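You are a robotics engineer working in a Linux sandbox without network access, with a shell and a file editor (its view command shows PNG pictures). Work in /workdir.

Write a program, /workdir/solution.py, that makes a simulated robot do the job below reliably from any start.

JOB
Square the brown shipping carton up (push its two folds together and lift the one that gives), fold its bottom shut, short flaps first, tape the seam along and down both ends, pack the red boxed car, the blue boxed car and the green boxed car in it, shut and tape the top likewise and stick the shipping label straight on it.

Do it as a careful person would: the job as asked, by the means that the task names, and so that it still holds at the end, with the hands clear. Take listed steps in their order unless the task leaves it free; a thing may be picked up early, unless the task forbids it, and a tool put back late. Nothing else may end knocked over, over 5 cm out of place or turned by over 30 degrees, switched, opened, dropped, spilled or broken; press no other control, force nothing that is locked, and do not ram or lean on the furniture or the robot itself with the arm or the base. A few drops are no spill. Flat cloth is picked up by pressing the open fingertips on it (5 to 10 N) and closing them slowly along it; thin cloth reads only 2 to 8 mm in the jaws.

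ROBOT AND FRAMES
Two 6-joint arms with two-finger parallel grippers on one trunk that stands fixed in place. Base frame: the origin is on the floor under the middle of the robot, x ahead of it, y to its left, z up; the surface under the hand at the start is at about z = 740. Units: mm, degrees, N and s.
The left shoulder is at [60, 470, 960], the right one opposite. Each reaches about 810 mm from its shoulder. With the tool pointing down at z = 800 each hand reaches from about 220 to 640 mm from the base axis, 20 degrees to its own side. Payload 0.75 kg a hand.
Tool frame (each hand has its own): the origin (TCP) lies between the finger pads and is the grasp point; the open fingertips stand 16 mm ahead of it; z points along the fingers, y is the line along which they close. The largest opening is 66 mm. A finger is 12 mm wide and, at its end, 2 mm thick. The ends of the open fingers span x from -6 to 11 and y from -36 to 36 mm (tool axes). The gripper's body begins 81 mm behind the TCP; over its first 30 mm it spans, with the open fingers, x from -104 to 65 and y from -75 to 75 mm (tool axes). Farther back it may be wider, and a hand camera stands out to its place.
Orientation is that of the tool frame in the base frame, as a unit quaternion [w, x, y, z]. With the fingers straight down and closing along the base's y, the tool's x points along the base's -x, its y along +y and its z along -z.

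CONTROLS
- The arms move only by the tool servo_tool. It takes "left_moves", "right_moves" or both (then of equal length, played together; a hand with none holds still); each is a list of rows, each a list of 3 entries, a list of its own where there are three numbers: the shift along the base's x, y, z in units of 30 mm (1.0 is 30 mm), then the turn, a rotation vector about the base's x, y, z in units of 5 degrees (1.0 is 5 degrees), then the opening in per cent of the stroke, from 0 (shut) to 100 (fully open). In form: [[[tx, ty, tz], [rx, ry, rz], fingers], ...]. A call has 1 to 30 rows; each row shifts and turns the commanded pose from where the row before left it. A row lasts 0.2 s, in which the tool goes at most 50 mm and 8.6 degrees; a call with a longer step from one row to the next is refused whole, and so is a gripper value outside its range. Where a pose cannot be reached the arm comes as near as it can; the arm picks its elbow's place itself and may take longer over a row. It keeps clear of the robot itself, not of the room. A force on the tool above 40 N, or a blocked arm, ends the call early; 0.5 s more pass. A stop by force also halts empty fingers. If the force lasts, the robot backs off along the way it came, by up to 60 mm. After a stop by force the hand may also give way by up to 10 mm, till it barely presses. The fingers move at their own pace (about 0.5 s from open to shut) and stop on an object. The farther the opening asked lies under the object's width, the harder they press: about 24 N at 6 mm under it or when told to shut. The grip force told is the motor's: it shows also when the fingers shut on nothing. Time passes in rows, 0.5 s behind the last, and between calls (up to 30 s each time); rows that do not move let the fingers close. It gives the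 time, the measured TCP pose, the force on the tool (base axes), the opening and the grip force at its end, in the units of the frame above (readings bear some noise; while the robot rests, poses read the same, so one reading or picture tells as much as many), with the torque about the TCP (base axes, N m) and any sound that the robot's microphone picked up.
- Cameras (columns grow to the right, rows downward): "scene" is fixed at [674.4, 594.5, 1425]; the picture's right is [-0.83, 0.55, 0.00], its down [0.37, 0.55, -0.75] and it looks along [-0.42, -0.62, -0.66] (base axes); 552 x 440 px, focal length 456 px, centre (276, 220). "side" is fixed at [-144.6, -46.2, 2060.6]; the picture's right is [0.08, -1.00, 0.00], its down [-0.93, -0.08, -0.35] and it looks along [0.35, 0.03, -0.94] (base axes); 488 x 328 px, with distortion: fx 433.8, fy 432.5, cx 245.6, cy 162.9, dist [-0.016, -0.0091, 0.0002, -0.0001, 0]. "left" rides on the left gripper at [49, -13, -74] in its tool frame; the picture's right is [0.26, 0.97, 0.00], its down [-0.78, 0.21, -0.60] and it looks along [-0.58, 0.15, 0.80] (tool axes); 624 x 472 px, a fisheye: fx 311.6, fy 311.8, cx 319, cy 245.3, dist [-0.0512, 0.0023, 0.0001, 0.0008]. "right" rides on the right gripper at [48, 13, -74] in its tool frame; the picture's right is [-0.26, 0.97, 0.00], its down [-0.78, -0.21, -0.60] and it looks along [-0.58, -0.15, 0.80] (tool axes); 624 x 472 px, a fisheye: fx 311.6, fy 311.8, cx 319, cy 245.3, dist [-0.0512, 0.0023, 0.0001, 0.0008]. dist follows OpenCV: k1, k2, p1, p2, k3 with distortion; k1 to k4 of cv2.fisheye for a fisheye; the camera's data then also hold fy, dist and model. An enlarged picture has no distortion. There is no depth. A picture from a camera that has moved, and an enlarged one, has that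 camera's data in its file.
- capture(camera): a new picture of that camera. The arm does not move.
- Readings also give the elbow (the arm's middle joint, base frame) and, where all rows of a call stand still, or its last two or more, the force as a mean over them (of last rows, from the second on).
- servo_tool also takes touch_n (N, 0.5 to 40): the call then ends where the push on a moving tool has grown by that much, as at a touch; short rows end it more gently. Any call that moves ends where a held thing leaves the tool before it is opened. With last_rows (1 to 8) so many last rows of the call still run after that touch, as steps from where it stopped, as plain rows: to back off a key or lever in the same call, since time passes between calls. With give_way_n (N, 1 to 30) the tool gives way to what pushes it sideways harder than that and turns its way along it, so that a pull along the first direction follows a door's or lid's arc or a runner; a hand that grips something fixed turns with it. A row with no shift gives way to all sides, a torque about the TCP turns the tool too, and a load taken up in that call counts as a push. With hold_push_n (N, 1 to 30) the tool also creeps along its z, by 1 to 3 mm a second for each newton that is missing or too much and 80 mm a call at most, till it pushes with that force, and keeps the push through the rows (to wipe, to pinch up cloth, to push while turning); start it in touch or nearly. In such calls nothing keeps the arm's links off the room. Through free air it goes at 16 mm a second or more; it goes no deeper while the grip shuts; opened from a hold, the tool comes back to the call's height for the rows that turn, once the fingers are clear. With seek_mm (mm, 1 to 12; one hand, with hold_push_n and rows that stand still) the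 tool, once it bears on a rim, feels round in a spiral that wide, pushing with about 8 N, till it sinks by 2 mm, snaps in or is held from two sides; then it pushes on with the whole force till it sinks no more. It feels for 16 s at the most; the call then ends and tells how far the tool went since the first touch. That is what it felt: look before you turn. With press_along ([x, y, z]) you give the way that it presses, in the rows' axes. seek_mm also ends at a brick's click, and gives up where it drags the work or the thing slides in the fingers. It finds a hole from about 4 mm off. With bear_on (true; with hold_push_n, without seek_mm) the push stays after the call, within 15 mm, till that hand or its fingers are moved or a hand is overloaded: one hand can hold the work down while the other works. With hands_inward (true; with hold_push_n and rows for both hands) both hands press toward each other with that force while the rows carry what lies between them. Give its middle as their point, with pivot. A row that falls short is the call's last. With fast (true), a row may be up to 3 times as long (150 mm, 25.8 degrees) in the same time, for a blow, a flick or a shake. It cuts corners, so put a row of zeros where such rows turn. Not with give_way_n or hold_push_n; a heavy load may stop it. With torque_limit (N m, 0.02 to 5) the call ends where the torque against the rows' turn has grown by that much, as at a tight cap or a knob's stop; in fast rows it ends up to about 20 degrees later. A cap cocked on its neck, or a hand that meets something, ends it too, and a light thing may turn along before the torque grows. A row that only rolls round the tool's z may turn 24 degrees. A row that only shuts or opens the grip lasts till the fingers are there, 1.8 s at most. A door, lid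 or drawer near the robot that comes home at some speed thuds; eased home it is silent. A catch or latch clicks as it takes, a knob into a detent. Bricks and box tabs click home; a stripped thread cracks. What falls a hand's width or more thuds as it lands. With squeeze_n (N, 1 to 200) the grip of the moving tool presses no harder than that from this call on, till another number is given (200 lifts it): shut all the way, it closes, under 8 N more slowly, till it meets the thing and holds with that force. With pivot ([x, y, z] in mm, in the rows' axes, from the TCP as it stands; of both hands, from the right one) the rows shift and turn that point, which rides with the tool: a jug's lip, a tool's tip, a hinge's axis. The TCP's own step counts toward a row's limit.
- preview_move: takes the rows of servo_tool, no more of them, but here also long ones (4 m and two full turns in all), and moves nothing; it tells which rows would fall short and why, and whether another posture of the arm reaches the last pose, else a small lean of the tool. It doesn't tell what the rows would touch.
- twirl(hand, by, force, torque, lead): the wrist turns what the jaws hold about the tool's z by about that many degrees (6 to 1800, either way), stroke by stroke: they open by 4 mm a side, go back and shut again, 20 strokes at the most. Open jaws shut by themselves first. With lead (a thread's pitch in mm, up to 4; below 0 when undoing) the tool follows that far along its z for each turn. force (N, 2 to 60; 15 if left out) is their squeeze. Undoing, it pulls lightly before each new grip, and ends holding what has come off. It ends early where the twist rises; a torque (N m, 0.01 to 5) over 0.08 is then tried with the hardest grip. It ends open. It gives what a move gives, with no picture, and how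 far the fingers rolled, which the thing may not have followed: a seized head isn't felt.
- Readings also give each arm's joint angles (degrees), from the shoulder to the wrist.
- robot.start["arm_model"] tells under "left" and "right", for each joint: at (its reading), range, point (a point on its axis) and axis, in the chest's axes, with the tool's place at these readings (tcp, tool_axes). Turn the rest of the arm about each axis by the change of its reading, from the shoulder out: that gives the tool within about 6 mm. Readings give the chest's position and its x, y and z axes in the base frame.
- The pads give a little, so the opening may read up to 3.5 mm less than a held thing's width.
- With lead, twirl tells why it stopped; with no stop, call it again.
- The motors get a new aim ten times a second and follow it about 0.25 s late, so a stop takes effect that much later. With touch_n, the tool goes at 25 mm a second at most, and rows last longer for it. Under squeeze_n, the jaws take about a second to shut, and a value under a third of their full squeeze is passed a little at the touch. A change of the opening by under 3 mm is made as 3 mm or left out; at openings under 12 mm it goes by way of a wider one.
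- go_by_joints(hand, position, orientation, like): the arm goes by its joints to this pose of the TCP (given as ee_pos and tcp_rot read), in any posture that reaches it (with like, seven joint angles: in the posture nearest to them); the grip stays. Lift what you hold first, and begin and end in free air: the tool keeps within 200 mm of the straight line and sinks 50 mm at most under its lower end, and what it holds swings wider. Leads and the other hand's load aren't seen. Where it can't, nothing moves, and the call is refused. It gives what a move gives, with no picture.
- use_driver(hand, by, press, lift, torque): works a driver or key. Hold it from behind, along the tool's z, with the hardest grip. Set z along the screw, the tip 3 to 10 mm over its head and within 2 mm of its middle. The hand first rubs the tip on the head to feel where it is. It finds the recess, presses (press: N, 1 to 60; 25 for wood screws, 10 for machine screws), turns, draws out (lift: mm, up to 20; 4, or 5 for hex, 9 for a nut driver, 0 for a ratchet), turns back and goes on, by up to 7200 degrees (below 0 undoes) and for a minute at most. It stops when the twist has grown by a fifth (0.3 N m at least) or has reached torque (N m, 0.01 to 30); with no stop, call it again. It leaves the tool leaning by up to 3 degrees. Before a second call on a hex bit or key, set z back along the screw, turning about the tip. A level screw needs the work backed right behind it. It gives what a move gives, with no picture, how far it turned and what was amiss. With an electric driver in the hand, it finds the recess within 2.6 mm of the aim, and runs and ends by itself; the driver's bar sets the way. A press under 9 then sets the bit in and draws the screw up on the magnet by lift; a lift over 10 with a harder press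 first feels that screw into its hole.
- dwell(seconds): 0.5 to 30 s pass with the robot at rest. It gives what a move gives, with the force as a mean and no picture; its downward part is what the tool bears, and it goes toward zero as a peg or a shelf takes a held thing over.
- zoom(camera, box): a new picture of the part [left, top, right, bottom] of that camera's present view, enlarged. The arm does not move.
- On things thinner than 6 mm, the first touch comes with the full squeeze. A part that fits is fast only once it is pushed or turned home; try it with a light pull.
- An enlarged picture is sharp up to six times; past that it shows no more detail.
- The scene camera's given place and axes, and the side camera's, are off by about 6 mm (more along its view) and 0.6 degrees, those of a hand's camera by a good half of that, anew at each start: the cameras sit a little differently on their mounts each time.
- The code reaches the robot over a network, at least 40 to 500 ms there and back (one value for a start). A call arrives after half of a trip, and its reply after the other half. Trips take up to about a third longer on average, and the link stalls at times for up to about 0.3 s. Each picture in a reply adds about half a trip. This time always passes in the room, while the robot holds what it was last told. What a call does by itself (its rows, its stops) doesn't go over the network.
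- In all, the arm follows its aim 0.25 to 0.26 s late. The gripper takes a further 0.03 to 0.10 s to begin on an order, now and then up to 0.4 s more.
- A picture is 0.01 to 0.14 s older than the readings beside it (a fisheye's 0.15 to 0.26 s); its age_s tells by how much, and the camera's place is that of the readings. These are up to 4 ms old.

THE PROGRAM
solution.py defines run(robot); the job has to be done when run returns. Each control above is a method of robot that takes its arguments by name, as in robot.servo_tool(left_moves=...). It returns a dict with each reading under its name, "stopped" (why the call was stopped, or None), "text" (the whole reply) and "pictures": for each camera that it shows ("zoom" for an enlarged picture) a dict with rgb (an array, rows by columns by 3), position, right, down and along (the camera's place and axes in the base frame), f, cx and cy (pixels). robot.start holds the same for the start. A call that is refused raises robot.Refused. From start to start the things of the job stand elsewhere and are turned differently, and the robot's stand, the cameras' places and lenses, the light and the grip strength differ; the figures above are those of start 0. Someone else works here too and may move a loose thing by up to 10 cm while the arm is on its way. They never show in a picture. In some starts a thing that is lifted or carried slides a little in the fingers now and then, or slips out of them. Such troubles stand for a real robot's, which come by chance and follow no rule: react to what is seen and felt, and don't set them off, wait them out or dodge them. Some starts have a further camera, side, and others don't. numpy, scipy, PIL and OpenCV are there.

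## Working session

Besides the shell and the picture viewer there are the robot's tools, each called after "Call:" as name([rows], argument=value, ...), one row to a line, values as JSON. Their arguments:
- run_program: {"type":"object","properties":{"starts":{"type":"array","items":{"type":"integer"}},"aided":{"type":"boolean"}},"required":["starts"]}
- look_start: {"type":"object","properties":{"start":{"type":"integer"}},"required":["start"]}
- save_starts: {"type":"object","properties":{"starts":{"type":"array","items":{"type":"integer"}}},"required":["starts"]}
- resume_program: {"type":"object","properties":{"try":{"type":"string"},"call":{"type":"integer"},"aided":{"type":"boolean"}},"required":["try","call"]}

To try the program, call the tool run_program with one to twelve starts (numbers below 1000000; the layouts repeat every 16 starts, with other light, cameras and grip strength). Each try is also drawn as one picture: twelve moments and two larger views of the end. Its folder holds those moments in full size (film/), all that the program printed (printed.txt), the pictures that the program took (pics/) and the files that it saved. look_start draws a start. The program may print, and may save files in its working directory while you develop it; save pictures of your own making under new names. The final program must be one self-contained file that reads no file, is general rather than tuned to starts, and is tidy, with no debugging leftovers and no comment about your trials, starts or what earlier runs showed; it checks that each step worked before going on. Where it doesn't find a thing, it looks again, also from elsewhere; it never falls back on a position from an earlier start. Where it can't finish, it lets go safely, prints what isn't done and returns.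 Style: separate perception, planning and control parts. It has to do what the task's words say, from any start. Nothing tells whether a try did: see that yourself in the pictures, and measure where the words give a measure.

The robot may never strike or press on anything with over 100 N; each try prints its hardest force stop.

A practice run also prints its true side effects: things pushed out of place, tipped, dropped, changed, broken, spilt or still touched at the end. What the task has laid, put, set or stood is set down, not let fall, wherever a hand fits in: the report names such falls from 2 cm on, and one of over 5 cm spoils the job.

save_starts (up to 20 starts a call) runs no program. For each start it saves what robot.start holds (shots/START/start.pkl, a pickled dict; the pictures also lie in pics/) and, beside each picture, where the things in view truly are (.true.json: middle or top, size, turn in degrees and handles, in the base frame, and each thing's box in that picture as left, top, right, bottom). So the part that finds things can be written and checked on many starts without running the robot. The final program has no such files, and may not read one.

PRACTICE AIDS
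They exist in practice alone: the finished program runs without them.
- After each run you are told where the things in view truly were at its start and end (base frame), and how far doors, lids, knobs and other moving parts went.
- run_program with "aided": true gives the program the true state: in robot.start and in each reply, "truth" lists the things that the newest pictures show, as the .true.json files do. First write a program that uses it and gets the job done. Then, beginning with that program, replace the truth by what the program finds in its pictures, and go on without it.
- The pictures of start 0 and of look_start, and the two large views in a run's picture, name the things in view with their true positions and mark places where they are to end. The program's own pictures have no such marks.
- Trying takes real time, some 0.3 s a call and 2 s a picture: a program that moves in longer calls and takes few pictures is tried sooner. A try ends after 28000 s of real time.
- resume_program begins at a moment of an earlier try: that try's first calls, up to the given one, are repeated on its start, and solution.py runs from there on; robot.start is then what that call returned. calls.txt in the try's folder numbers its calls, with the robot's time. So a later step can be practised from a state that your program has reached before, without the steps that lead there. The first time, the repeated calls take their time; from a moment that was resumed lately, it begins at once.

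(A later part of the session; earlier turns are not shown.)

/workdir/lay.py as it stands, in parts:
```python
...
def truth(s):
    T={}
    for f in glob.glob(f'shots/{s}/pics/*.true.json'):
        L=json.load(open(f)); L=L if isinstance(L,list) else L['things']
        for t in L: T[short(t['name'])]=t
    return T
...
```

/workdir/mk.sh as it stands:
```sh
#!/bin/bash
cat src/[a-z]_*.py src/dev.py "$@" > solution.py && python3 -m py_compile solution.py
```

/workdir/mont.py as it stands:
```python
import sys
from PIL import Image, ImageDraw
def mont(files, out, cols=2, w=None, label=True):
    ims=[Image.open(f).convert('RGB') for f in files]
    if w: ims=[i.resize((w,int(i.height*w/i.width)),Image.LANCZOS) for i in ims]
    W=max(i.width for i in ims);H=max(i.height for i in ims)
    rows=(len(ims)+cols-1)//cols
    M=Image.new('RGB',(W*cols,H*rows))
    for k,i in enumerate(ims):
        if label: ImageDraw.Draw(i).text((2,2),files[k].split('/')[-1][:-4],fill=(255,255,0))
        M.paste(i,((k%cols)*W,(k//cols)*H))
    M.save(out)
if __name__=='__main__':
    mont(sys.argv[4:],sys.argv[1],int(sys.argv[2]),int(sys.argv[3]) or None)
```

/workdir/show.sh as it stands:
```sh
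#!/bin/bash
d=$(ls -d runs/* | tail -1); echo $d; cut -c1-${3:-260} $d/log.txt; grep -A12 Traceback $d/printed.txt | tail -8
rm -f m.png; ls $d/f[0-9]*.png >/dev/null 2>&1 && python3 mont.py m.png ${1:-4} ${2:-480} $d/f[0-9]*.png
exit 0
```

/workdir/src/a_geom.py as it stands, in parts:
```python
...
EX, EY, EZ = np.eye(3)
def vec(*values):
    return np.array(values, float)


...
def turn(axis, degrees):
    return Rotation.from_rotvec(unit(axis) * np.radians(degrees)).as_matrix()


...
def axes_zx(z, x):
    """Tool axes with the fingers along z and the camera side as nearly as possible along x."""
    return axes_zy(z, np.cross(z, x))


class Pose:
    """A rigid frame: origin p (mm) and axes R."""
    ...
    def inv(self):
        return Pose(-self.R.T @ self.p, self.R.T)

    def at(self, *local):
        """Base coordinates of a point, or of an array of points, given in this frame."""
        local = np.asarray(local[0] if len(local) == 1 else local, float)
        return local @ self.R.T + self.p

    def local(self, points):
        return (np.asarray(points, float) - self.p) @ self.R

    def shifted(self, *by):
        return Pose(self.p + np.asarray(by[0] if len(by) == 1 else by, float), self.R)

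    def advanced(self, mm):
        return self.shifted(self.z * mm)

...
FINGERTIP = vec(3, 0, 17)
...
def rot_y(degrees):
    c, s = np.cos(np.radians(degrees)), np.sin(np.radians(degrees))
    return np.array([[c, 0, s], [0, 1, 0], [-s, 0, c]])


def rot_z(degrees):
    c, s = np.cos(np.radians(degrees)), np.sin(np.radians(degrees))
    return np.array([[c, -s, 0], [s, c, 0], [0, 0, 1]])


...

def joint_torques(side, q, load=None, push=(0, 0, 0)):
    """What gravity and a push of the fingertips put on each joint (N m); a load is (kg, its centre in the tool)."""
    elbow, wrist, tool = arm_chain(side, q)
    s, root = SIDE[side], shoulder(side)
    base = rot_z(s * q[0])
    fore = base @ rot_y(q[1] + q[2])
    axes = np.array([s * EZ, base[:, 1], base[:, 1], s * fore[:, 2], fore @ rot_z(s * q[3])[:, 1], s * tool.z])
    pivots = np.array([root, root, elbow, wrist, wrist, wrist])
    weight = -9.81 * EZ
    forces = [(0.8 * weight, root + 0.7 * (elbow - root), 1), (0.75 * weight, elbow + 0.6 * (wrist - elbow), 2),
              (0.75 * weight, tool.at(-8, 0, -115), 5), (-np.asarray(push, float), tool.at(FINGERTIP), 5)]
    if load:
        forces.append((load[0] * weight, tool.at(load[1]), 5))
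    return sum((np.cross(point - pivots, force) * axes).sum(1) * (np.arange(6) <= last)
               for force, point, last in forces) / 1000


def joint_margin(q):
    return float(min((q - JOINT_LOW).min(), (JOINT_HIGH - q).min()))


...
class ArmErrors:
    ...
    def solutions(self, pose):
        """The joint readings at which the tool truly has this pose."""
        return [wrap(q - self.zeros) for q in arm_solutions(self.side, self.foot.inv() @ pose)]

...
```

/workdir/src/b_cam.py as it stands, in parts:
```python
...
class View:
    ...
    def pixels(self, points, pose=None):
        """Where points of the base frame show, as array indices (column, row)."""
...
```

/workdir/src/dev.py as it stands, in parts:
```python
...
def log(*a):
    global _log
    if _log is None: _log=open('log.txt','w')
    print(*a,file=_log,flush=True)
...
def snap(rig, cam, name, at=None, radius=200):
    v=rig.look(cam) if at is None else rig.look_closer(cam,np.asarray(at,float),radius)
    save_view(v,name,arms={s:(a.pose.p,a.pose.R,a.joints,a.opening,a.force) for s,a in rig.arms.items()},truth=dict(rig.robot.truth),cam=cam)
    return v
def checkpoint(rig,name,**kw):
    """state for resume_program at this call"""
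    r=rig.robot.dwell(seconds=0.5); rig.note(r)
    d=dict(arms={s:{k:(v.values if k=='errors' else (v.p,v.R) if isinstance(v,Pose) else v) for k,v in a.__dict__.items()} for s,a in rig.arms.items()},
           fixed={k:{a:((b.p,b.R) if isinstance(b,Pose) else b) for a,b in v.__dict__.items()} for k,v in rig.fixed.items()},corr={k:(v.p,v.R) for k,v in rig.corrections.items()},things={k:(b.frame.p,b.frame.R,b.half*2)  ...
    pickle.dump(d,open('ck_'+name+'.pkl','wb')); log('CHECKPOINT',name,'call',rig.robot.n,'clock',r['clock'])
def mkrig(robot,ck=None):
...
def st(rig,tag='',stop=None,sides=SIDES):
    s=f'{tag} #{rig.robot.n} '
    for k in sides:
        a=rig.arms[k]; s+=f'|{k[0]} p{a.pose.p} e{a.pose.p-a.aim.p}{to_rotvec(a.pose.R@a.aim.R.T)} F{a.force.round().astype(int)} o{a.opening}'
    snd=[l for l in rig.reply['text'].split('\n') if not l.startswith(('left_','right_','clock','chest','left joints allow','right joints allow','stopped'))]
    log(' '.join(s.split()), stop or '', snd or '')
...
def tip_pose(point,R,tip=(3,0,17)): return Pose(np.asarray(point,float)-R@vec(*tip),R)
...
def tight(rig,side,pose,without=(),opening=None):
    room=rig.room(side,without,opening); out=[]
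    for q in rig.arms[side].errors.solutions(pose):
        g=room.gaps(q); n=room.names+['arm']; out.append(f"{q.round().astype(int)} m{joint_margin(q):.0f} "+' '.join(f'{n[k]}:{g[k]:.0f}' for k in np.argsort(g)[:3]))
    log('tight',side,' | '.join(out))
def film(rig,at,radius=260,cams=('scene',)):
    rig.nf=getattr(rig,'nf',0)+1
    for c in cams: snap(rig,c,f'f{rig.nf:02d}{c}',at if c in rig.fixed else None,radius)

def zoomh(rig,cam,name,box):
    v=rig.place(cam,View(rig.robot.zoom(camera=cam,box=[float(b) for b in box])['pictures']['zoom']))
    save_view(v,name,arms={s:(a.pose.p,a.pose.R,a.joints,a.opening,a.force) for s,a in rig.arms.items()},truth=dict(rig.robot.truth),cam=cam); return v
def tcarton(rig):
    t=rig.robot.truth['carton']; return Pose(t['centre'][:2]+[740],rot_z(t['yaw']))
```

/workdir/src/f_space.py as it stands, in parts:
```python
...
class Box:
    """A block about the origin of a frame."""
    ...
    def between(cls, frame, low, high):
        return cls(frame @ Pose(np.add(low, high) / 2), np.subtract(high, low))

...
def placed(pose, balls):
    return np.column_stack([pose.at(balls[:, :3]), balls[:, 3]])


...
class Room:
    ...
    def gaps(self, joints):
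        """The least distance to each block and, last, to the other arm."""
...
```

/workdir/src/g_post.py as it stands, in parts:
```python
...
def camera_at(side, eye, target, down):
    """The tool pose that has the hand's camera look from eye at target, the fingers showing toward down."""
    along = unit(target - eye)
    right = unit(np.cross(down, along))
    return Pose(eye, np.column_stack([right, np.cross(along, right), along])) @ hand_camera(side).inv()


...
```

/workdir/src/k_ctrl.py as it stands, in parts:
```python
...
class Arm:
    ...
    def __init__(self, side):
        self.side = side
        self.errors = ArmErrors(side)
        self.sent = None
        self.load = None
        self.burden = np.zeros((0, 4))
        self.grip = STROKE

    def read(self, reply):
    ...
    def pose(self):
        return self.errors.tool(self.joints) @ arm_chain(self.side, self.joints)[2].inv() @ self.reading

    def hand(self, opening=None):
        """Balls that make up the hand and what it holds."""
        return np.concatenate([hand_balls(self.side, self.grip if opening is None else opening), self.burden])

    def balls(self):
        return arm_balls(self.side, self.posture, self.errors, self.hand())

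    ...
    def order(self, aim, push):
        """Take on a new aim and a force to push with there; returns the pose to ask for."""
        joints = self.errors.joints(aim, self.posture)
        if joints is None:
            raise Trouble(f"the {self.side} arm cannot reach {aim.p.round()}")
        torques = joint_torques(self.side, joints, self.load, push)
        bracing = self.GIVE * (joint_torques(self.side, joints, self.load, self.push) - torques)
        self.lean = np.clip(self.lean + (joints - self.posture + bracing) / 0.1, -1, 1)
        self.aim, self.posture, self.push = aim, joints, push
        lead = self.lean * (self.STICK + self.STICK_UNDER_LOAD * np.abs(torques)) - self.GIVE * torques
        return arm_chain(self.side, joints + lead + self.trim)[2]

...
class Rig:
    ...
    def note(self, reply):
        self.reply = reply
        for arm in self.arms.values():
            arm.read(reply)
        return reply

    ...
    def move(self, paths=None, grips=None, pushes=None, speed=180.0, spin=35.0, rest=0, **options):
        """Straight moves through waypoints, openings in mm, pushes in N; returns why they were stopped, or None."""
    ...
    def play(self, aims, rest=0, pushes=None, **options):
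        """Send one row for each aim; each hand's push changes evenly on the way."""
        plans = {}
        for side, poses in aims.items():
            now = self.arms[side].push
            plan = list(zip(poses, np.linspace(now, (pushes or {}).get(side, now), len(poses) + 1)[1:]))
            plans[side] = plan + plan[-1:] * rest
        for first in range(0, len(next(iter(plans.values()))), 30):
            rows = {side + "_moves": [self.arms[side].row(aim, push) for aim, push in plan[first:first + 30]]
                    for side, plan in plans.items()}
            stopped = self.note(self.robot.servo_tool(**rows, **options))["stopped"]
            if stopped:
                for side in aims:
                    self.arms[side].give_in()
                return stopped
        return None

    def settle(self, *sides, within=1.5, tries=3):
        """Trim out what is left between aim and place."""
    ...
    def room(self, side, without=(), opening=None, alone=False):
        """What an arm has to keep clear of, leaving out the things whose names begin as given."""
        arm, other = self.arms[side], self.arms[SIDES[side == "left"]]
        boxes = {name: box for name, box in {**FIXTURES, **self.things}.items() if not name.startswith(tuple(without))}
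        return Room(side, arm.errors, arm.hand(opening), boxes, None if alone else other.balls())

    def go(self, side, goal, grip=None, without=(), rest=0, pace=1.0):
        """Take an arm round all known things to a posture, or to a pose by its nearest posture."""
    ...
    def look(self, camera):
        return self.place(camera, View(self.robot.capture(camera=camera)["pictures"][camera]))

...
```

View /workdir/m.png

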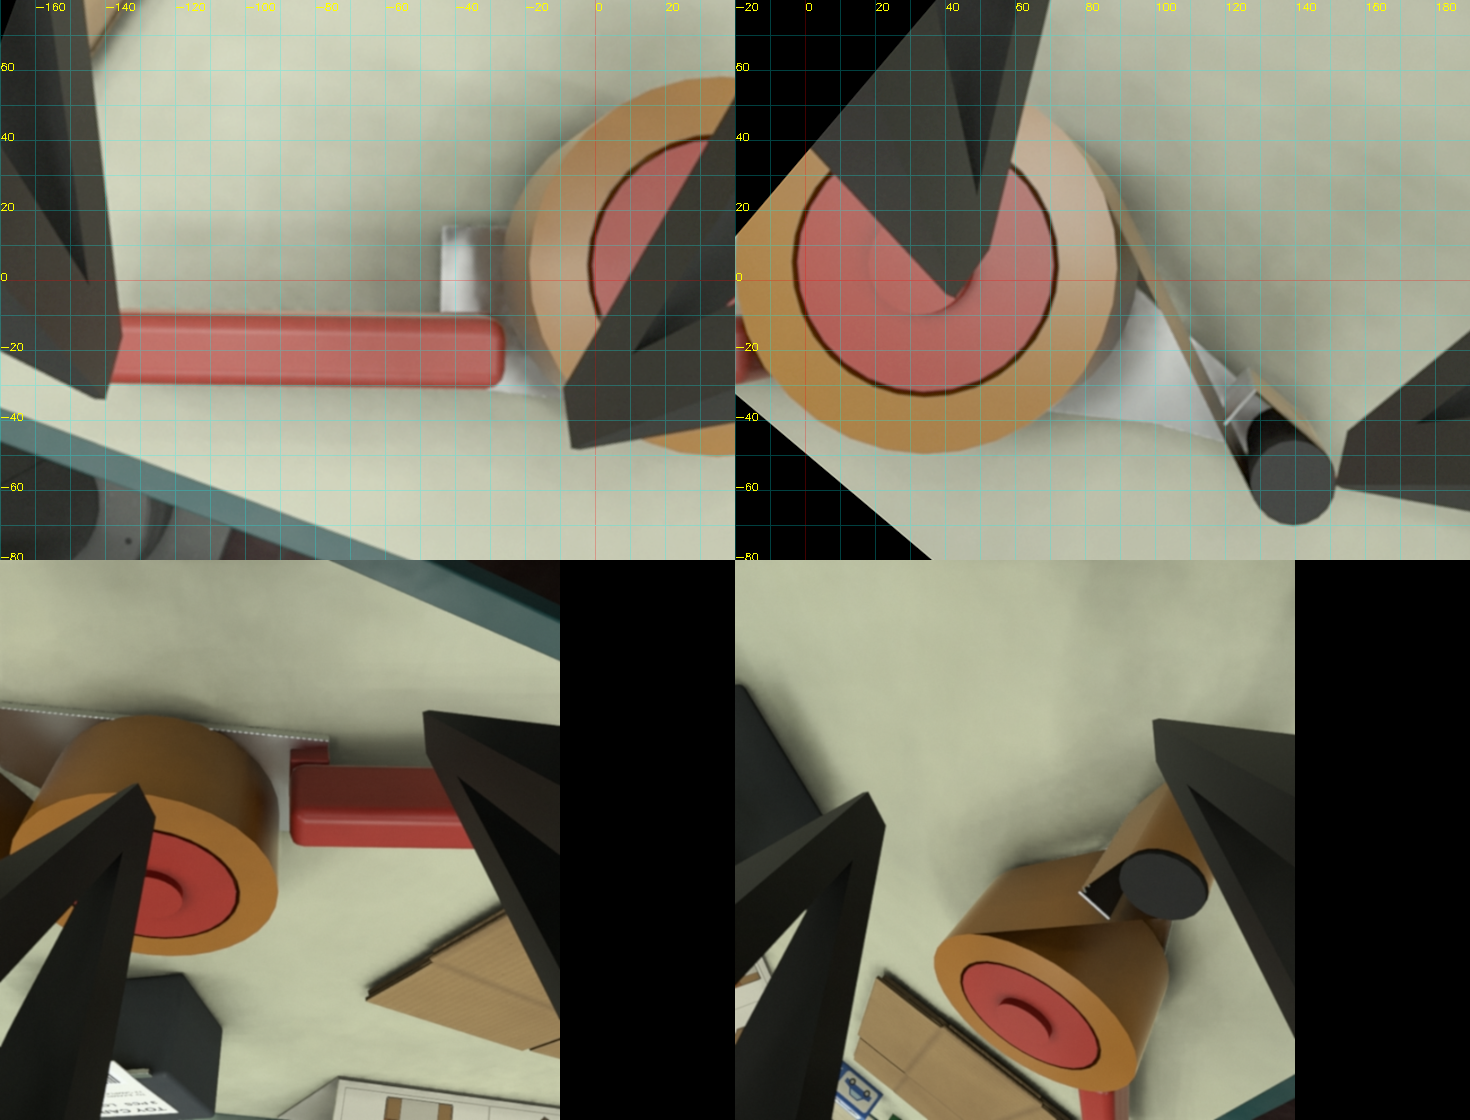

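```bash
cd /workdir && cat > exp/e14.py <<'E'
def tg(rig,cam='side'):
    rig.robot.capture(camera=cam); t=rig.robot.fresh.get('red tape gun')
    if t: log('    gun',t['centre'],t['yaw'],t['tilt'],'in tool c',rig.right.pose.local(t['centre']),'h',rig.right.pose.local(t['handles'][0]))
def run(robot):
    rig=mkrig(robot,'027_start1/ck_over'); G=Pose(*rig.kw['G'])@Pose((0,-21,0),rot_z(-0.6))
    R=axes_zx(turn(G.y,-35)@-EZ,G.x); log(G.R.T@R)
    P=tip_pose(G.at(-36,0,13),R); tight(rig,'right',P,('red tape',))
    rig.go('right',P.advanced(-70),grip=45,without=('red tape',),rest=1); rig.settle('right')
    s=rig.move({'right':P},speed=60,rest=1); rig.settle('right'); st(rig,'at',s,['right']); tg(rig)
    log('gap',rig.right.hand()[:,3].min())
    s=rig.move(grips={'right':0},rest=3); st(rig,'grip',s,['right']); log(rig.reply['right_finger_force']); tg(rig)
    H=rig.right.pose.inv()@G; rig.right.load=(0.3,H.at(10,10,25))
    film(rig,G.p,200,('right','scene'))
    s=rig.move({'right':P.shifted(0,0,80)},speed=60,rest=2); st(rig,'lift',s,['right']); tg(rig); film(rig,G.p,200,('right','scene'))
    rig.note(rig.robot.dwell(seconds=5)); st(rig,'wait',s,['right']); tg(rig)
    checkpoint(rig,'lifted',H=(H.p,H.R))
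E
./mk.sh exp/e14.py
```

```text
(no output)
```

Call:
resume_program(try="027_start1", call=70, aided=true)

```text
start 1: the program ran to its end; ended at 146 s after 14 calls; force stops 0; side effects: ship gun is still touched; picture: runs/028_start1/film.png
truly, at the start (base frame, mm): brown shipping carton middle [495.0, 66.0, 742.0], turned -103.0 degrees; red boxed car middle [405.0, 366.0, 761.0], turned -53.0 degrees; brown shipping carton inside top [449.0, 76.0, 816.0], turned -103.0 degrees; blue boxed car middle [659.0, 246.0, 761.0], turned -18.0 degrees; green boxed car middle [543.0, 375.0, 761.0], turned -80.0 degrees; shipping label middle [643.0, -376.0, 815.0], turned -59.0 degrees; brown shipping carton left bottom flap middle [417.0, 112.0, 748.0], turned to 0.0 degrees (shut 90.0, open 0.0); brown shipping carton back bottom flap middle [375.0, -56.0, 751.0], turned to 0.0 degrees (shut 90.0, open 0.0); brown shipping carton front bottom flap middle [407.0, 86.0, 742.0], turned to 0.0 degrees (shut 90.0, open 0.0); brown shipping carton left wall middle [501.0, 93.0, 748.0], turned to 2.0 degrees (shut 90.0, open 0.0); brown shipping carton back wall middle [463.0, -75.0, 751.0], turned to 178.0 degrees (shut 90.0, open 0.0); brown shipping carton left top flap middle [585.0, 74.0, 748.0], turned to 0.0 degrees (shut 90.0, open 0.0); brown shipping carton front top flap middle [583.0, 46.0, 742.0], turned to 0.0 degrees (shut 90.0, open 0.0); brown shipping carton back top flap middle [551.0, -95.0, 751.0], turned to 0.0 degrees (shut 90.0, open 0.0)
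truly, at the end (base frame, mm): red boxed car middle [405.0, 366.0, 761.0], turned -53.0 degrees; brown shipping carton inside top [449.0, 76.0, 816.0], turned -103.0 degrees; blue boxed car middle [659.0, 246.0, 761.0], turned -18.0 degrees; green boxed car middle [543.0, 375.0, 761.0], turned -80.0 degrees; shipping label middle [643.0, -376.0, 815.0], turned -59.0 degrees; red tape gun middle [404.0, -350.0, 838.0], turned -71.0 degrees; brown shipping carton back wall middle [463.0, -75.0, 751.0], turned to 178.0 degrees (shut 90.0, open 0.0); brown shipping carton back bottom flap middle [375.0, -56.0, 751.0], turned to 0.0 degrees (shut 90.0, open 0.0); brown shipping carton back top flap middle [551.0, -95.0, 751.0], turned to 0.0 degrees (shut 90.0, open 0.0); guide pillar middle [405.0, -595.0, 775.0], turned -90.0 degrees; label feeder middle [666.0, -362.0, 777.0], turned -59.0 degrees; cavity insert middle [485.0, -600.0, 753.0], turned 86.0 degrees; guide pillar middle [405.0, -655.0, 775.0], turned -90.0 degrees; cavity insert middle [560.0, -600.0, 753.0], turned -87.0 degrees; cavity insert middle [485.0, -675.0, 753.0], turned -90.0 degrees; brown shipping carton front bottom flap middle [407.0, 86.0, 742.0], turned to 0.0 degrees (shut 90.0, open 0.0)
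truly, parts that move: brown shipping carton left bottom flap turns from 90 (shut) to 0 (open) degrees: 0 at the start, 0 to 0 on the way, 0 at the end; brown shipping carton back bottom flap turns from 90 (shut) to 0 (open) degrees: 0 at the start, 0 to 0 on the way, 0 at the end; brown shipping carton front bottom flap turns from 90 (shut) to 0 (open) degrees: 0 at the start, 0 to 0 on the way, 0 at the end; brown shipping carton left wall turns from 90 (shut) to 0 (open) degrees: 2 at the start, 2 to 2 on the way, 2 at the end; brown shipping carton back wall turns from 90 (shut) to 0 (open) degrees: 178 at the start, 178 to 178 on the way, 178 at the end; brown shipping carton left top flap turns from 90 (shut) to 0 (open) degrees: 0 at the start, 0 to 0 on the way, 0 at the end; brown shipping carton front top flap turns from 90 (shut) to 0 (open) degrees: 0 at the start, 0 to 0 on the way, 0 at the end; brown shipping carton back top flap turns from 90 (shut) to 0 (open) degrees: 0 at the start, 0 to 0 on the way, 0 at the end
```

```bash
cd /workdir && ./show.sh 2 620
```

```text
runs/028_start1
[[ 0.8  0.   0.6]
 [ 0.  -1.  -0. ]
 [ 0.6  0.  -0.8]]
tight right [ 46  33 114 -41  55 -42] m37 table:12 robot:100 label feeder:174 | [ 46  33 114 139 -60 138] m36 table:12 robot:100 label feeder:174
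at #72 |r p[ 365.4 -308.9 765.4] e[-0.9 0.8 0.2][-0. 0.2 -0.3] F[2 3 4] o45.0  
    gun [402.0, -348.0, 769.0] -70.0 0 in tool c [ 42.2 -21.8  25. ] h [-33.9  -4.2 -28.2]
gap 1.5
grip #74 |r p[ 365.5 -308.8 765. ] e[-0.8 0.9 -0.2][ 0.2 0. -0.3] F[1 3 5] o21.9  
30.9
    gun [403.0, -348.0, 769.0] -70.0 0 in tool c [ 42.8 -22.6  24.9] h [-33.7  -4.1 -28.4]
lift #78 |r p[ 364.6 -309.7 843.9] e[-1.6 0. -1.3][-0.1 0.6 -0.2] F[ 2 1 -11] o21.9  
    gun [403.0, -350.0, 836.0] -71.0 15 in tool c [ 37.2 -23.   35.3] h [-22.2  -5.4 -36.4]
wait #82 |r p[ 365.1 -309.1 845.1] e[-1.1 0.6 -0.1][ 0.1 0.4 -0.2] F[ 3 3 -10] o21.9  
    gun [404.0, -350.0, 838.0] -71.0 15 in tool c [ 38.3 -23.3  35.1] h [-21.2  -5.7 -36.5]
CHECKPOINT lifted call 84 clock 146.3
```

View /workdir/m.png

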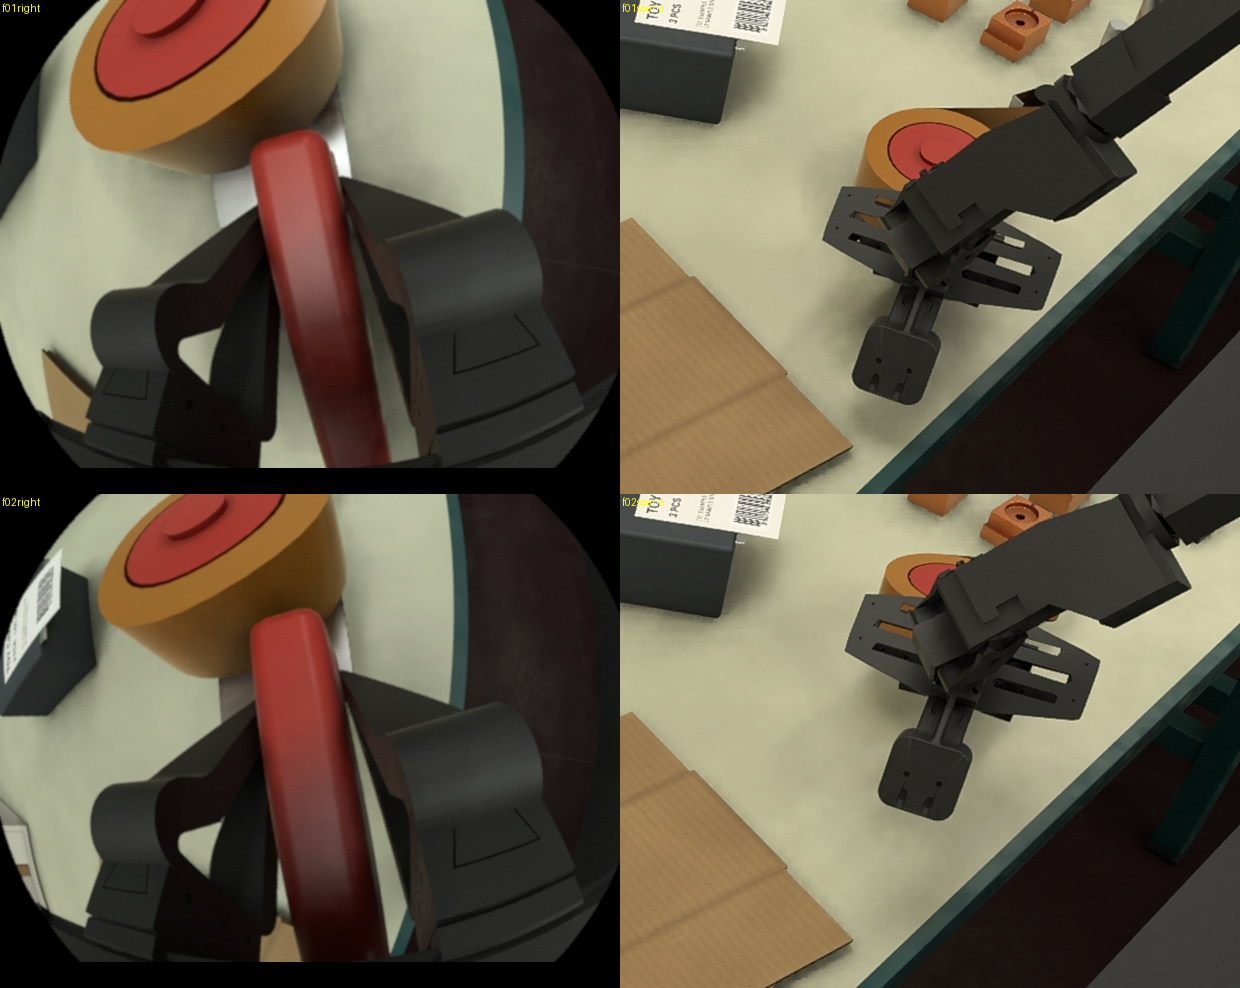

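```bash
cd /workdir && python3 - <<'E'
import re
s=open('src/a_geom.py').read()
s=s.replace('''def joint_torques(side, q, load=None, push=(0, 0, 0)):
    """What gravity and a push of the fingertips put on each joint (N m); a load is (kg, its centre in the tool)."""''','''def joint_torques(side, q, load=None, push=(0, 0, 0), nose=FINGERTIP):
    """What gravity and a push by a point of the tool put on each joint (N m); a load is (kg, its centre)."""''').replace("tool.at(FINGERTIP), 5)]","tool.at(nose), 5)]")
open('src/a_geom.py','w').write(s)
s=open('src/k_ctrl.py').read()
s=s.replace("        self.load = None\n","        self.load = None\n        self.nose = FINGERTIP\n").replace("self.load, push)","self.load, push, self.nose)").replace("self.load, self.push)","self.load, self.push, self.nose)")
s=s.replace('''            stopped = self.note(self.robot.servo_tool(**rows, **options))["stopped"]''','''            stopped = self.note(self.robot.servo_tool(**rows, **options))["stopped"]''')
open('src/k_ctrl.py','w').write(s)
E
cat >> src/dev.py <<'E'
def tg(rig,cam='side'):
    rig.robot.capture(camera=cam); t=rig.robot.fresh.get('red tape gun')
    if not t: rig.robot.capture(camera='right'); t=rig.robot.fresh.get('red tape gun')
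    if t:
        c,h=rig.right.pose.local(t['centre']),rig.right.pose.local(t['handles'][0]); d=c-h
        log('    gun c',c,'h',h,'droop %.1f side %.1f'%(np.degrees(np.arctan2(d[2],d[0])),np.degrees(np.arcsin(d[1]/np.linalg.norm(d)))),[k for k in rig.robot.fresh if 'tape' in k and 'gun' not in k])
ROLLER=vec(138,-36,29)
def gun_balls(H):
    b=[Box.between(Pose(),(-157,-11,14),(-27,11,44)).balls(),Box.between(Pose(),(-5,-15,0),(75,65,58)).balls(30),np.array([(34+40*np.cos(a),25+40*np.sin(a),z,15) for a in np.linspace(0,6.28,12) for z in (14,44)]),np.array([(x,y,z,r) for x,y,r in((138,-36,12.5),(126,-15,10),(103,-5,14)) for z in (10,29,48)])]
    return placed(H,np.concatenate(b))
def gun_at(point,s,phi):
    x=-(np.cos(np.radians(phi))*s+np.sin(np.radians(phi))*EZ); R=axes_zx(np.cross(EZ,s),x); return Pose(point-R@ROLLER,R)
E
cat > exp/e15.py <<'E'
def run(robot):
    rig=mkrig(robot,'028_start1/ck_lifted'); H0=Pose(*rig.kw['H']); C=tcarton(rig); u,v=C.x,C.y; a=rig.right
    Rr=rot_y(-15.4); H=Pose(vec(38.3,-23.3,35.1)-Rr@vec(42.8,-22.6,24.9),Rr)@H0
    a.burden=gun_balls(H); a.load=(0.33,H.at(10,10,25)); a.nose=H.at(ROLLER); del rig.things['red tape gun']
    T=lambda vv,z,phi,uu=90: gun_at(C.at(uu,vv,z+12.5),-v,phi)@H.inv()
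    tight(rig,'right',T(60,12,45)); tight(rig,'right',T(-60,12,45)); tight(rig,'right',T(-60,12,100))
    rig.go('right',T(60,60,45),rest=2,pace=0.7); rig.settle('right'); st(rig,'up',None,['right']); tg(rig)
    RD=axes_zx(turn(v,-30)@-EZ,u); tp=lambda p,R: tip_pose(p,R,(3,0,17))
    rig.go('left',tp(C.at(-10,0,35),RD)); rig.move({'left':tp(C.at(-10,0,10),RD)},speed=80); rig.move(pushes={'left':-15*EZ},rest=1)
    film(rig,C.at(90,0,80),200,('right','left','scene'))
    checkpoint(rig,'up',H=(H.p,H.R))
    s=rig.move({'right':T(60,12,45)},speed=40,rest=1); st(rig,'down',s,['right']); tg(rig)
    s=rig.move(pushes={'right':-5*EZ},rest=2); st(rig,'press',s,['right']); tg(rig)
    for vv in (20,-60):
        s=rig.move({'right':T(vv,12,45)},speed=40,rest=1); st(rig,'roll',s,['right']); tg(rig)
    film(rig,C.at(90,0,80),200,('right','left','scene'))
    checkpoint(rig,'rolled',H=(H.p,H.R))
E
./mk.sh exp/e15.py
```

```text
(no output)
```

Call:
resume_program(try="028_start1", call=84, aided=true)

```text
start 1: the program ran to its end; ended at 175 s after 23 calls; force stops 0; side effects: ship carton left is still touched; ship gun is still touched; picture: runs/029_start1/film.png
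truly, at the start (base frame, mm): brown shipping carton middle [495.0, 66.0, 742.0], turned -103.0 degrees; red boxed car middle [405.0, 366.0, 761.0], turned -53.0 degrees; brown shipping carton inside top [449.0, 76.0, 816.0], turned -103.0 degrees; blue boxed car middle [659.0, 246.0, 761.0], turned -18.0 degrees; green boxed car middle [543.0, 375.0, 761.0], turned -80.0 degrees; shipping label middle [643.0, -376.0, 815.0], turned -59.0 degrees; brown shipping carton left bottom flap middle [417.0, 112.0, 748.0], turned to 0.0 degrees (shut 90.0, open 0.0); brown shipping carton back bottom flap middle [375.0, -56.0, 751.0], turned to 0.0 degrees (shut 90.0, open 0.0); brown shipping carton front bottom flap middle [407.0, 86.0, 742.0], turned to 0.0 degrees (shut 90.0, open 0.0); brown shipping carton left wall middle [501.0, 93.0, 748.0], turned to 2.0 degrees (shut 90.0, open 0.0); brown shipping carton back wall middle [463.0, -75.0, 751.0], turned to 178.0 degrees (shut 90.0, open 0.0); brown shipping carton left top flap middle [585.0, 74.0, 748.0], turned to 0.0 degrees (shut 90.0, open 0.0); brown shipping carton front top flap middle [583.0, 46.0, 742.0], turned to 0.0 degrees (shut 90.0, open 0.0); brown shipping carton back top flap middle [551.0, -95.0, 751.0], turned to 0.0 degrees (shut 90.0, open 0.0)
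truly, at the end (base frame, mm): red boxed car middle [405.0, 366.0, 761.0], turned -53.0 degrees; brown shipping carton inside top [450.0, 75.0, 816.0], turned -103.0 degrees; blue boxed car middle [659.0, 246.0, 761.0], turned -18.0 degrees; green boxed car middle [543.0, 375.0, 761.0], turned -80.0 degrees; shipping label middle [643.0, -376.0, 815.0], turned -59.0 degrees; brown shipping carton left wall middle [502.0, 92.0, 748.0], turned to 2.0 degrees (shut 90.0, open 0.0); red tape gun middle [365.0, 18.0, 899.0], turned -7.0 degrees; brown shipping carton left top flap middle [586.0, 73.0, 748.0], turned to 0.0 degrees (shut 90.0, open 0.0); brown shipping carton left bottom flap middle [418.0, 111.0, 748.0], turned to 0.0 degrees (shut 90.0, open 0.0); brown shipping carton front top flap middle [583.0, 45.0, 742.0], turned to 0.1 degrees (shut 90.0, open 0.0); brown shipping carton front bottom flap middle [408.0, 85.0, 742.0], turned to 0.1 degrees (shut 90.0, open 0.0); brown shipping carton back wall middle [464.0, -76.0, 751.0], turned to 178.0 degrees (shut 90.0, open 0.0); brown shipping carton back top flap middle [552.0, -96.0, 750.0], turned to 0.5 degrees (shut 90.0, open 0.0); brown shipping carton back bottom flap middle [376.0, -57.0, 751.0], turned to 0.0 degrees (shut 90.0, open 0.0); carton leaflet middle [868.0, 84.0, 873.0], turned -91.0 degrees
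truly, parts that move: brown shipping carton left bottom flap turns from 90 (shut) to 0 (open) degrees: 0 at the start, 0 to 0 on the way, 0 at the end; brown shipping carton back bottom flap turns from 90 (shut) to 0 (open) degrees: 0 at the start, 0 to 0 on the way, 0 at the end; brown shipping carton front bottom flap turns from 90 (shut) to 0 (open) degrees: 0 at the start, 0 to 0.1 on the way, 0.1 at the end; brown shipping carton left wall turns from 90 (shut) to 0 (open) degrees: 2 at the start, 2 to 2 on the way, 2 at the end; brown shipping carton back wall turns from 90 (shut) to 0 (open) degrees: 178 at the start, 178 to 178 on the way, 178 at the end; brown shipping carton left top flap turns from 90 (shut) to 0 (open) degrees: 0 at the start, 0 to 0 on the way, 0 at the end; brown shipping carton front top flap turns from 90 (shut) to 0 (open) degrees: 0 at the start, 0 to 0.1 on the way, 0.1 at the end; brown shipping carton back top flap turns from 90 (shut) to 0 (open) degrees: 0 at the start, 0 to 0.5 on the way, 0.5 at the end
```

```bash
cd /workdir && ./show.sh 3 520
```

```text
runs/029_start1
tight right [ 59  27  98 -90  15  36] m43 table:12 robot:159 leaflet:209 | [  59   27   98   90  -20 -144] m31 table:12 robot:159 leaflet:209
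tight right [ 75  23 105 -89  27  45] m47 table:12 robot:70 blue boxed car:274 | [  75   23  105   91  -33 -135] m40 table:12 robot:70 blue boxed car:274
tight right [ 39  40  62  35  54 -56] m30 table:12 robot:194 leaflet:207 | [  39   40   62 -145  -60  124] m30 table:12 robot:194 leaflet:207
up #87 |r p[429.7 -3.3 970.7] e[ 1.4 0.4 -0.4][ 0.3 0.3 -0.4] F[ 3 7 -9] o21.6  
    gun c [ 34.  -17.7  46.5] h [-21.3  -0.7 -29.3] droop 53.9 side -10.3 []
CHECKPOINT up call 95 clock 162.7
down #96 |r p[430. -1.7 926.1] e[1.7 2. 3. ][-0.9 -1.2 1.3] F[-2 -5 3] o21.6  
    gun c [ 33.5 -17.4  46.5] h [-20.9  -1.3 -29.4] droop 54.3 side -9.8 []
press #98 |r p[428.8 -1.7 924. ] e[0.5 2.1 0.9][-1.5 -1.4 1.6] F[-1 -2 4] o21.6  
    gun c [ 33.2 -18.2  46. ] h [-21.4  -0.3 -30.8] droop 54.6 side -10.7 []
roll #100 |r p[391.2 7.5 923.6] e[1.8 2.3 0.5][-1.4 -1.6 1.4] F[ 7 11 -4] o21.6  
    gun c [ 33.1 -18.1  45.6] h [-21.2  -1.2 -30.6] droop 54.5 side -10.2 []
roll #102 |r p[312.4 26.2 923.5] e[1. 3. 0.4][-1. -1.4 1.3] F[ 4 10 -4] o21.6  
    gun c [ 33.6 -18.3  44.9] h [-20.8  -1.1 -31.2] droop 54.5 side -10.4 []
CHECKPOINT rolled call 107 clock 174.7
```

View /workdir/m.png

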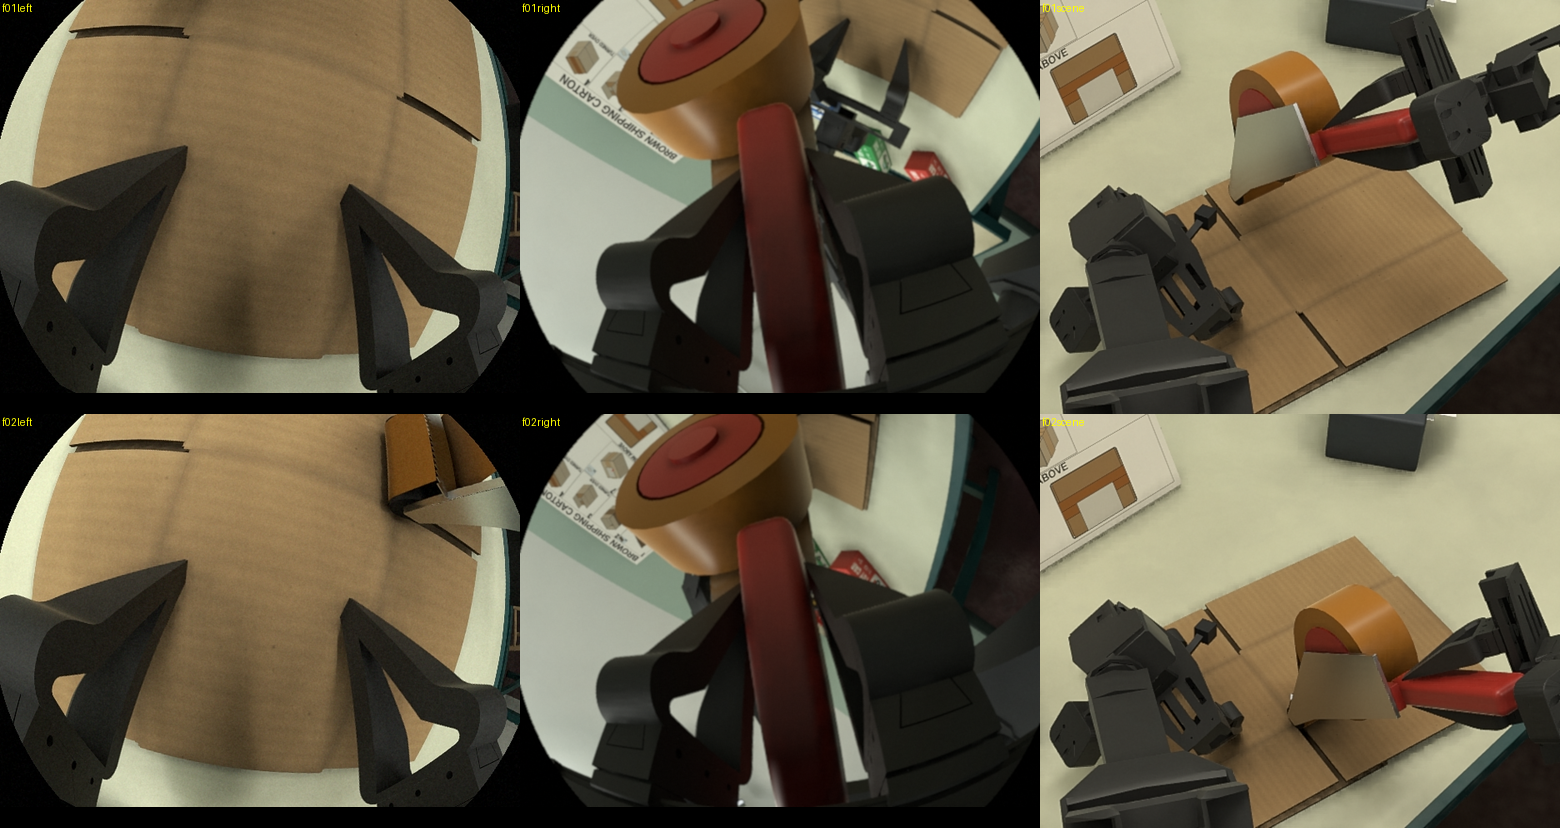

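```bash
cd /workdir && cat > exp/e16.py <<'E'
def run(robot):
    rig=mkrig(robot,'029_start1/ck_rolled'); H=Pose(*rig.kw['H']); C=tcarton(rig); u,v=C.x,C.y; a=rig.right
    r=(a.pose@H).at(ROLLER); log(C.local(r))
    rig.move({'left':rig.left.aim.shifted(0,0,60)},pushes={'left':0*EZ})
    rig.things['gun']=Box(a.pose@H,(330,130,70))
    for k,(eye,at) in enumerate([(r+v*170+EZ*75-u*30,r),(r-u*170+EZ*75,r)]):
        best=None
        for roll in range(0,360,15):
            p=camera_at('left',eye,at,turn(at-eye,roll)@EZ); room=rig.room('left')
            for q in rig.left.errors.solutions(p):
                if joint_margin(q)>5 and abs(q[4])>15 and room.gaps(q).min()>15:
                    c=np.abs(q-rig.left.posture).sum()
                    if best is None or c<best[0]: best=(c,q)
        if best is None: log('none',k); continue
        rig.go('left',best[1],rest=2); w=rig.look('left'); c=w.pixels(at); h=75; zoomh(rig,'left',f'f0{k}',(c[0]-h,c[1]-h,c[0]+h,c[1]+h))
    snap(rig,'scene','f05',r,60)
E
./mk.sh exp/e16.py
```

```text
(no output)
```

Call:
resume_program(try="029_start1", call=107, aided=true)

```text
start 1: the program ran to its end; ended at 176 s after 2 calls; force stops 0; side effects: ship gun is still touched; picture: runs/030_start1/film.png
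truly, at the start (base frame, mm): brown shipping carton middle [495.0, 66.0, 742.0], turned -103.0 degrees; red boxed car middle [405.0, 366.0, 761.0], turned -53.0 degrees; brown shipping carton inside top [449.0, 76.0, 816.0], turned -103.0 degrees; blue boxed car middle [659.0, 246.0, 761.0], turned -18.0 degrees; green boxed car middle [543.0, 375.0, 761.0], turned -80.0 degrees; shipping label middle [643.0, -376.0, 815.0], turned -59.0 degrees; brown shipping carton left bottom flap middle [417.0, 112.0, 748.0], turned to 0.0 degrees (shut 90.0, open 0.0); brown shipping carton back bottom flap middle [375.0, -56.0, 751.0], turned to 0.0 degrees (shut 90.0, open 0.0); brown shipping carton front bottom flap middle [407.0, 86.0, 742.0], turned to 0.0 degrees (shut 90.0, open 0.0); brown shipping carton left wall middle [501.0, 93.0, 748.0], turned to 2.0 degrees (shut 90.0, open 0.0); brown shipping carton back wall middle [463.0, -75.0, 751.0], turned to 178.0 degrees (shut 90.0, open 0.0); brown shipping carton left top flap middle [585.0, 74.0, 748.0], turned to 0.0 degrees (shut 90.0, open 0.0); brown shipping carton front top flap middle [583.0, 46.0, 742.0], turned to 0.0 degrees (shut 90.0, open 0.0); brown shipping carton back top flap middle [551.0, -95.0, 751.0], turned to 0.0 degrees (shut 90.0, open 0.0)
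truly, at the end (base frame, mm): brown shipping carton middle [495.0, 65.0, 742.0], turned -103.0 degrees; red boxed car middle [405.0, 366.0, 761.0], turned -53.0 degrees; brown shipping carton inside top [449.0, 76.0, 816.0], turned -103.0 degrees; blue boxed car middle [659.0, 246.0, 761.0], turned -18.0 degrees; green boxed car middle [543.0, 375.0, 761.0], turned -80.0 degrees; shipping label middle [643.0, -376.0, 815.0], turned -59.0 degrees; brown shipping carton left wall middle [501.0, 92.0, 748.0], turned to 2.0 degrees (shut 90.0, open 0.0); red tape gun middle [362.0, 8.0, 899.0], turned -12.0 degrees; brown shipping carton left top flap middle [585.0, 74.0, 748.0], turned to 0.0 degrees (shut 90.0, open 0.0); brown shipping carton left bottom flap middle [417.0, 111.0, 748.0], turned to 0.0 degrees (shut 90.0, open 0.0); brown shipping carton front top flap middle [583.0, 46.0, 742.0], turned to 0.1 degrees (shut 90.0, open 0.0); brown shipping carton front bottom flap middle [407.0, 85.0, 742.0], turned to 0.1 degrees (shut 90.0, open 0.0); brown shipping carton back wall middle [464.0, -76.0, 751.0], turned to 178.0 degrees (shut 90.0, open 0.0); brown shipping carton back bottom flap middle [376.0, -56.0, 751.0], turned to 0.0 degrees (shut 90.0, open 0.0); brown shipping carton back top flap middle [552.0, -96.0, 750.0], turned to 0.5 degrees (shut 90.0, open 0.0); carton leaflet middle [868.0, 84.0, 873.0], turned -91.0 degrees
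truly, parts that move: brown shipping carton left bottom flap turns from 90 (shut) to 0 (open) degrees: 0 at the start, 0 to 0 on the way, 0 at the end; brown shipping carton back bottom flap turns from 90 (shut) to 0 (open) degrees: 0 at the start, 0 to 0 on the way, 0 at the end; brown shipping carton front bottom flap turns from 90 (shut) to 0 (open) degrees: 0 at the start, 0 to 0.1 on the way, 0.1 at the end; brown shipping carton left wall turns from 90 (shut) to 0 (open) degrees: 2 at the start, 2 to 2 on the way, 2 at the end; brown shipping carton back wall turns from 90 (shut) to 0 (open) degrees: 178 at the start, 178 to 178 on the way, 178 at the end; brown shipping carton left top flap turns from 90 (shut) to 0 (open) degrees: 0 at the start, 0 to 0 on the way, 0 at the end; brown shipping carton front top flap turns from 90 (shut) to 0 (open) degrees: 0 at the start, 0 to 0.1 on the way, 0.1 at the end; brown shipping carton back top flap turns from 90 (shut) to 0 (open) degrees: 0 at the start, 0 to 0.5 on the way, 0.5 at the end
```

```bash
cd /workdir && ./show.sh 3 520
```

```text
runs/030_start1
[ 85.2 -57.9  27.1]
none 0
none 1
```

View /workdir/m.png

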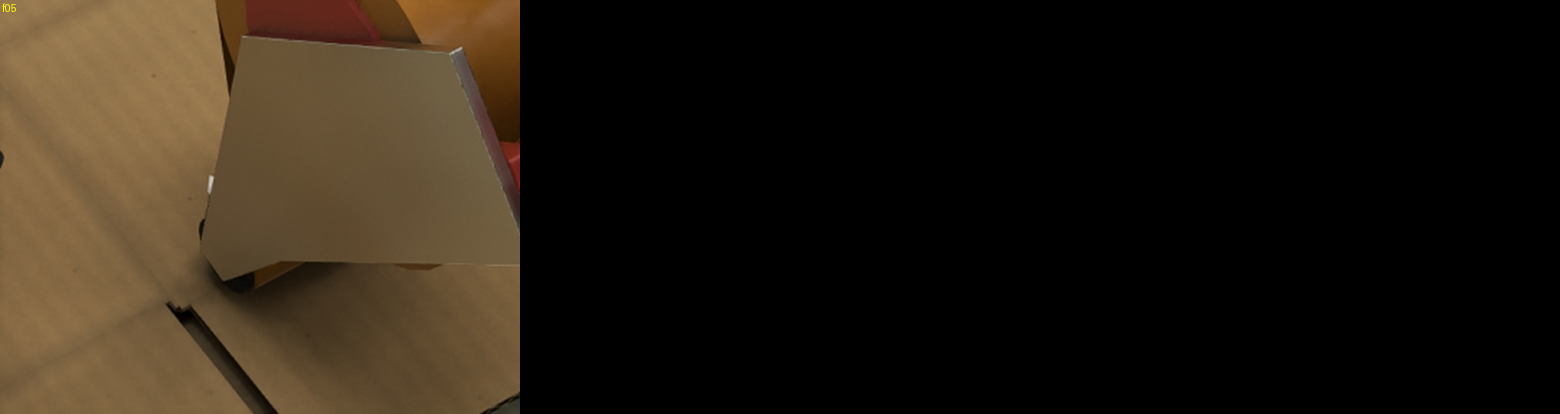

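```bash
cd /workdir && cat >> src/dev.py <<'E'
def true_hold(rig,cam='side'):
    rig.robot.capture(camera=cam); t=rig.robot.truth['red tape gun']
    c,h=rig.right.pose.local(t['centre']),rig.right.pose.local(t['handles'][0]); d=c-h
    R=axes_zx(np.cross(d,-EY),d); R=R@rot_z(-10.25); H=Pose((c+h)/2-R@vec(-47,8.5,29),R); a=rig.right
    a.burden=gun_balls(H); a.load=(0.33,H.at(10,10,25)); a.nose=H.at(ROLLER); return H
E
cat > exp/e17.py <<'E'
def run(robot):
    rig=mkrig(robot,'029_start1/ck_up'); C=tcarton(rig); u,v=C.x,C.y; a=rig.right; H=true_hold(rig)
    T=lambda vv,z,phi,uu=95: gun_at(C.at(uu,vv,z+12.5),-v,phi)@H.inv()
    s=rig.move({'left':rig.left.aim.shifted(0,0,20)},pushes={'left':0*EZ}); p=rig.left.aim.shifted(-u*50)
    rig.move({'left':[p,p.shifted(0,0,-20)]},speed=80); rig.move(pushes={'left':-18*EZ})
    s=rig.move({'right':T(100,30,45)},speed=80,rest=1); rig.settle('right'); tg(rig); log(rig.robot.truth['red tape gun'])
    s=rig.move({'right':T(100,11,45)},speed=40,rest=1); st(rig,'down',s,['right'])
    for vv,f in ((60,5),(10,10),(-40,15)):
        s=rig.move(pushes={'right':-f*EZ},rest=2); st(rig,'press',s,['right']); tg(rig)
        s=rig.move({'right':T(vv,11,45)},speed=40,rest=1); st(rig,'roll',s,['right']); tg(rig)
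        film(rig,C.at(90,30,20),130,('left','scene'))
    checkpoint(rig,'rolled',H=(H.p,H.R))
E
./mk.sh exp/e17.py
```

```text
(no output)
```

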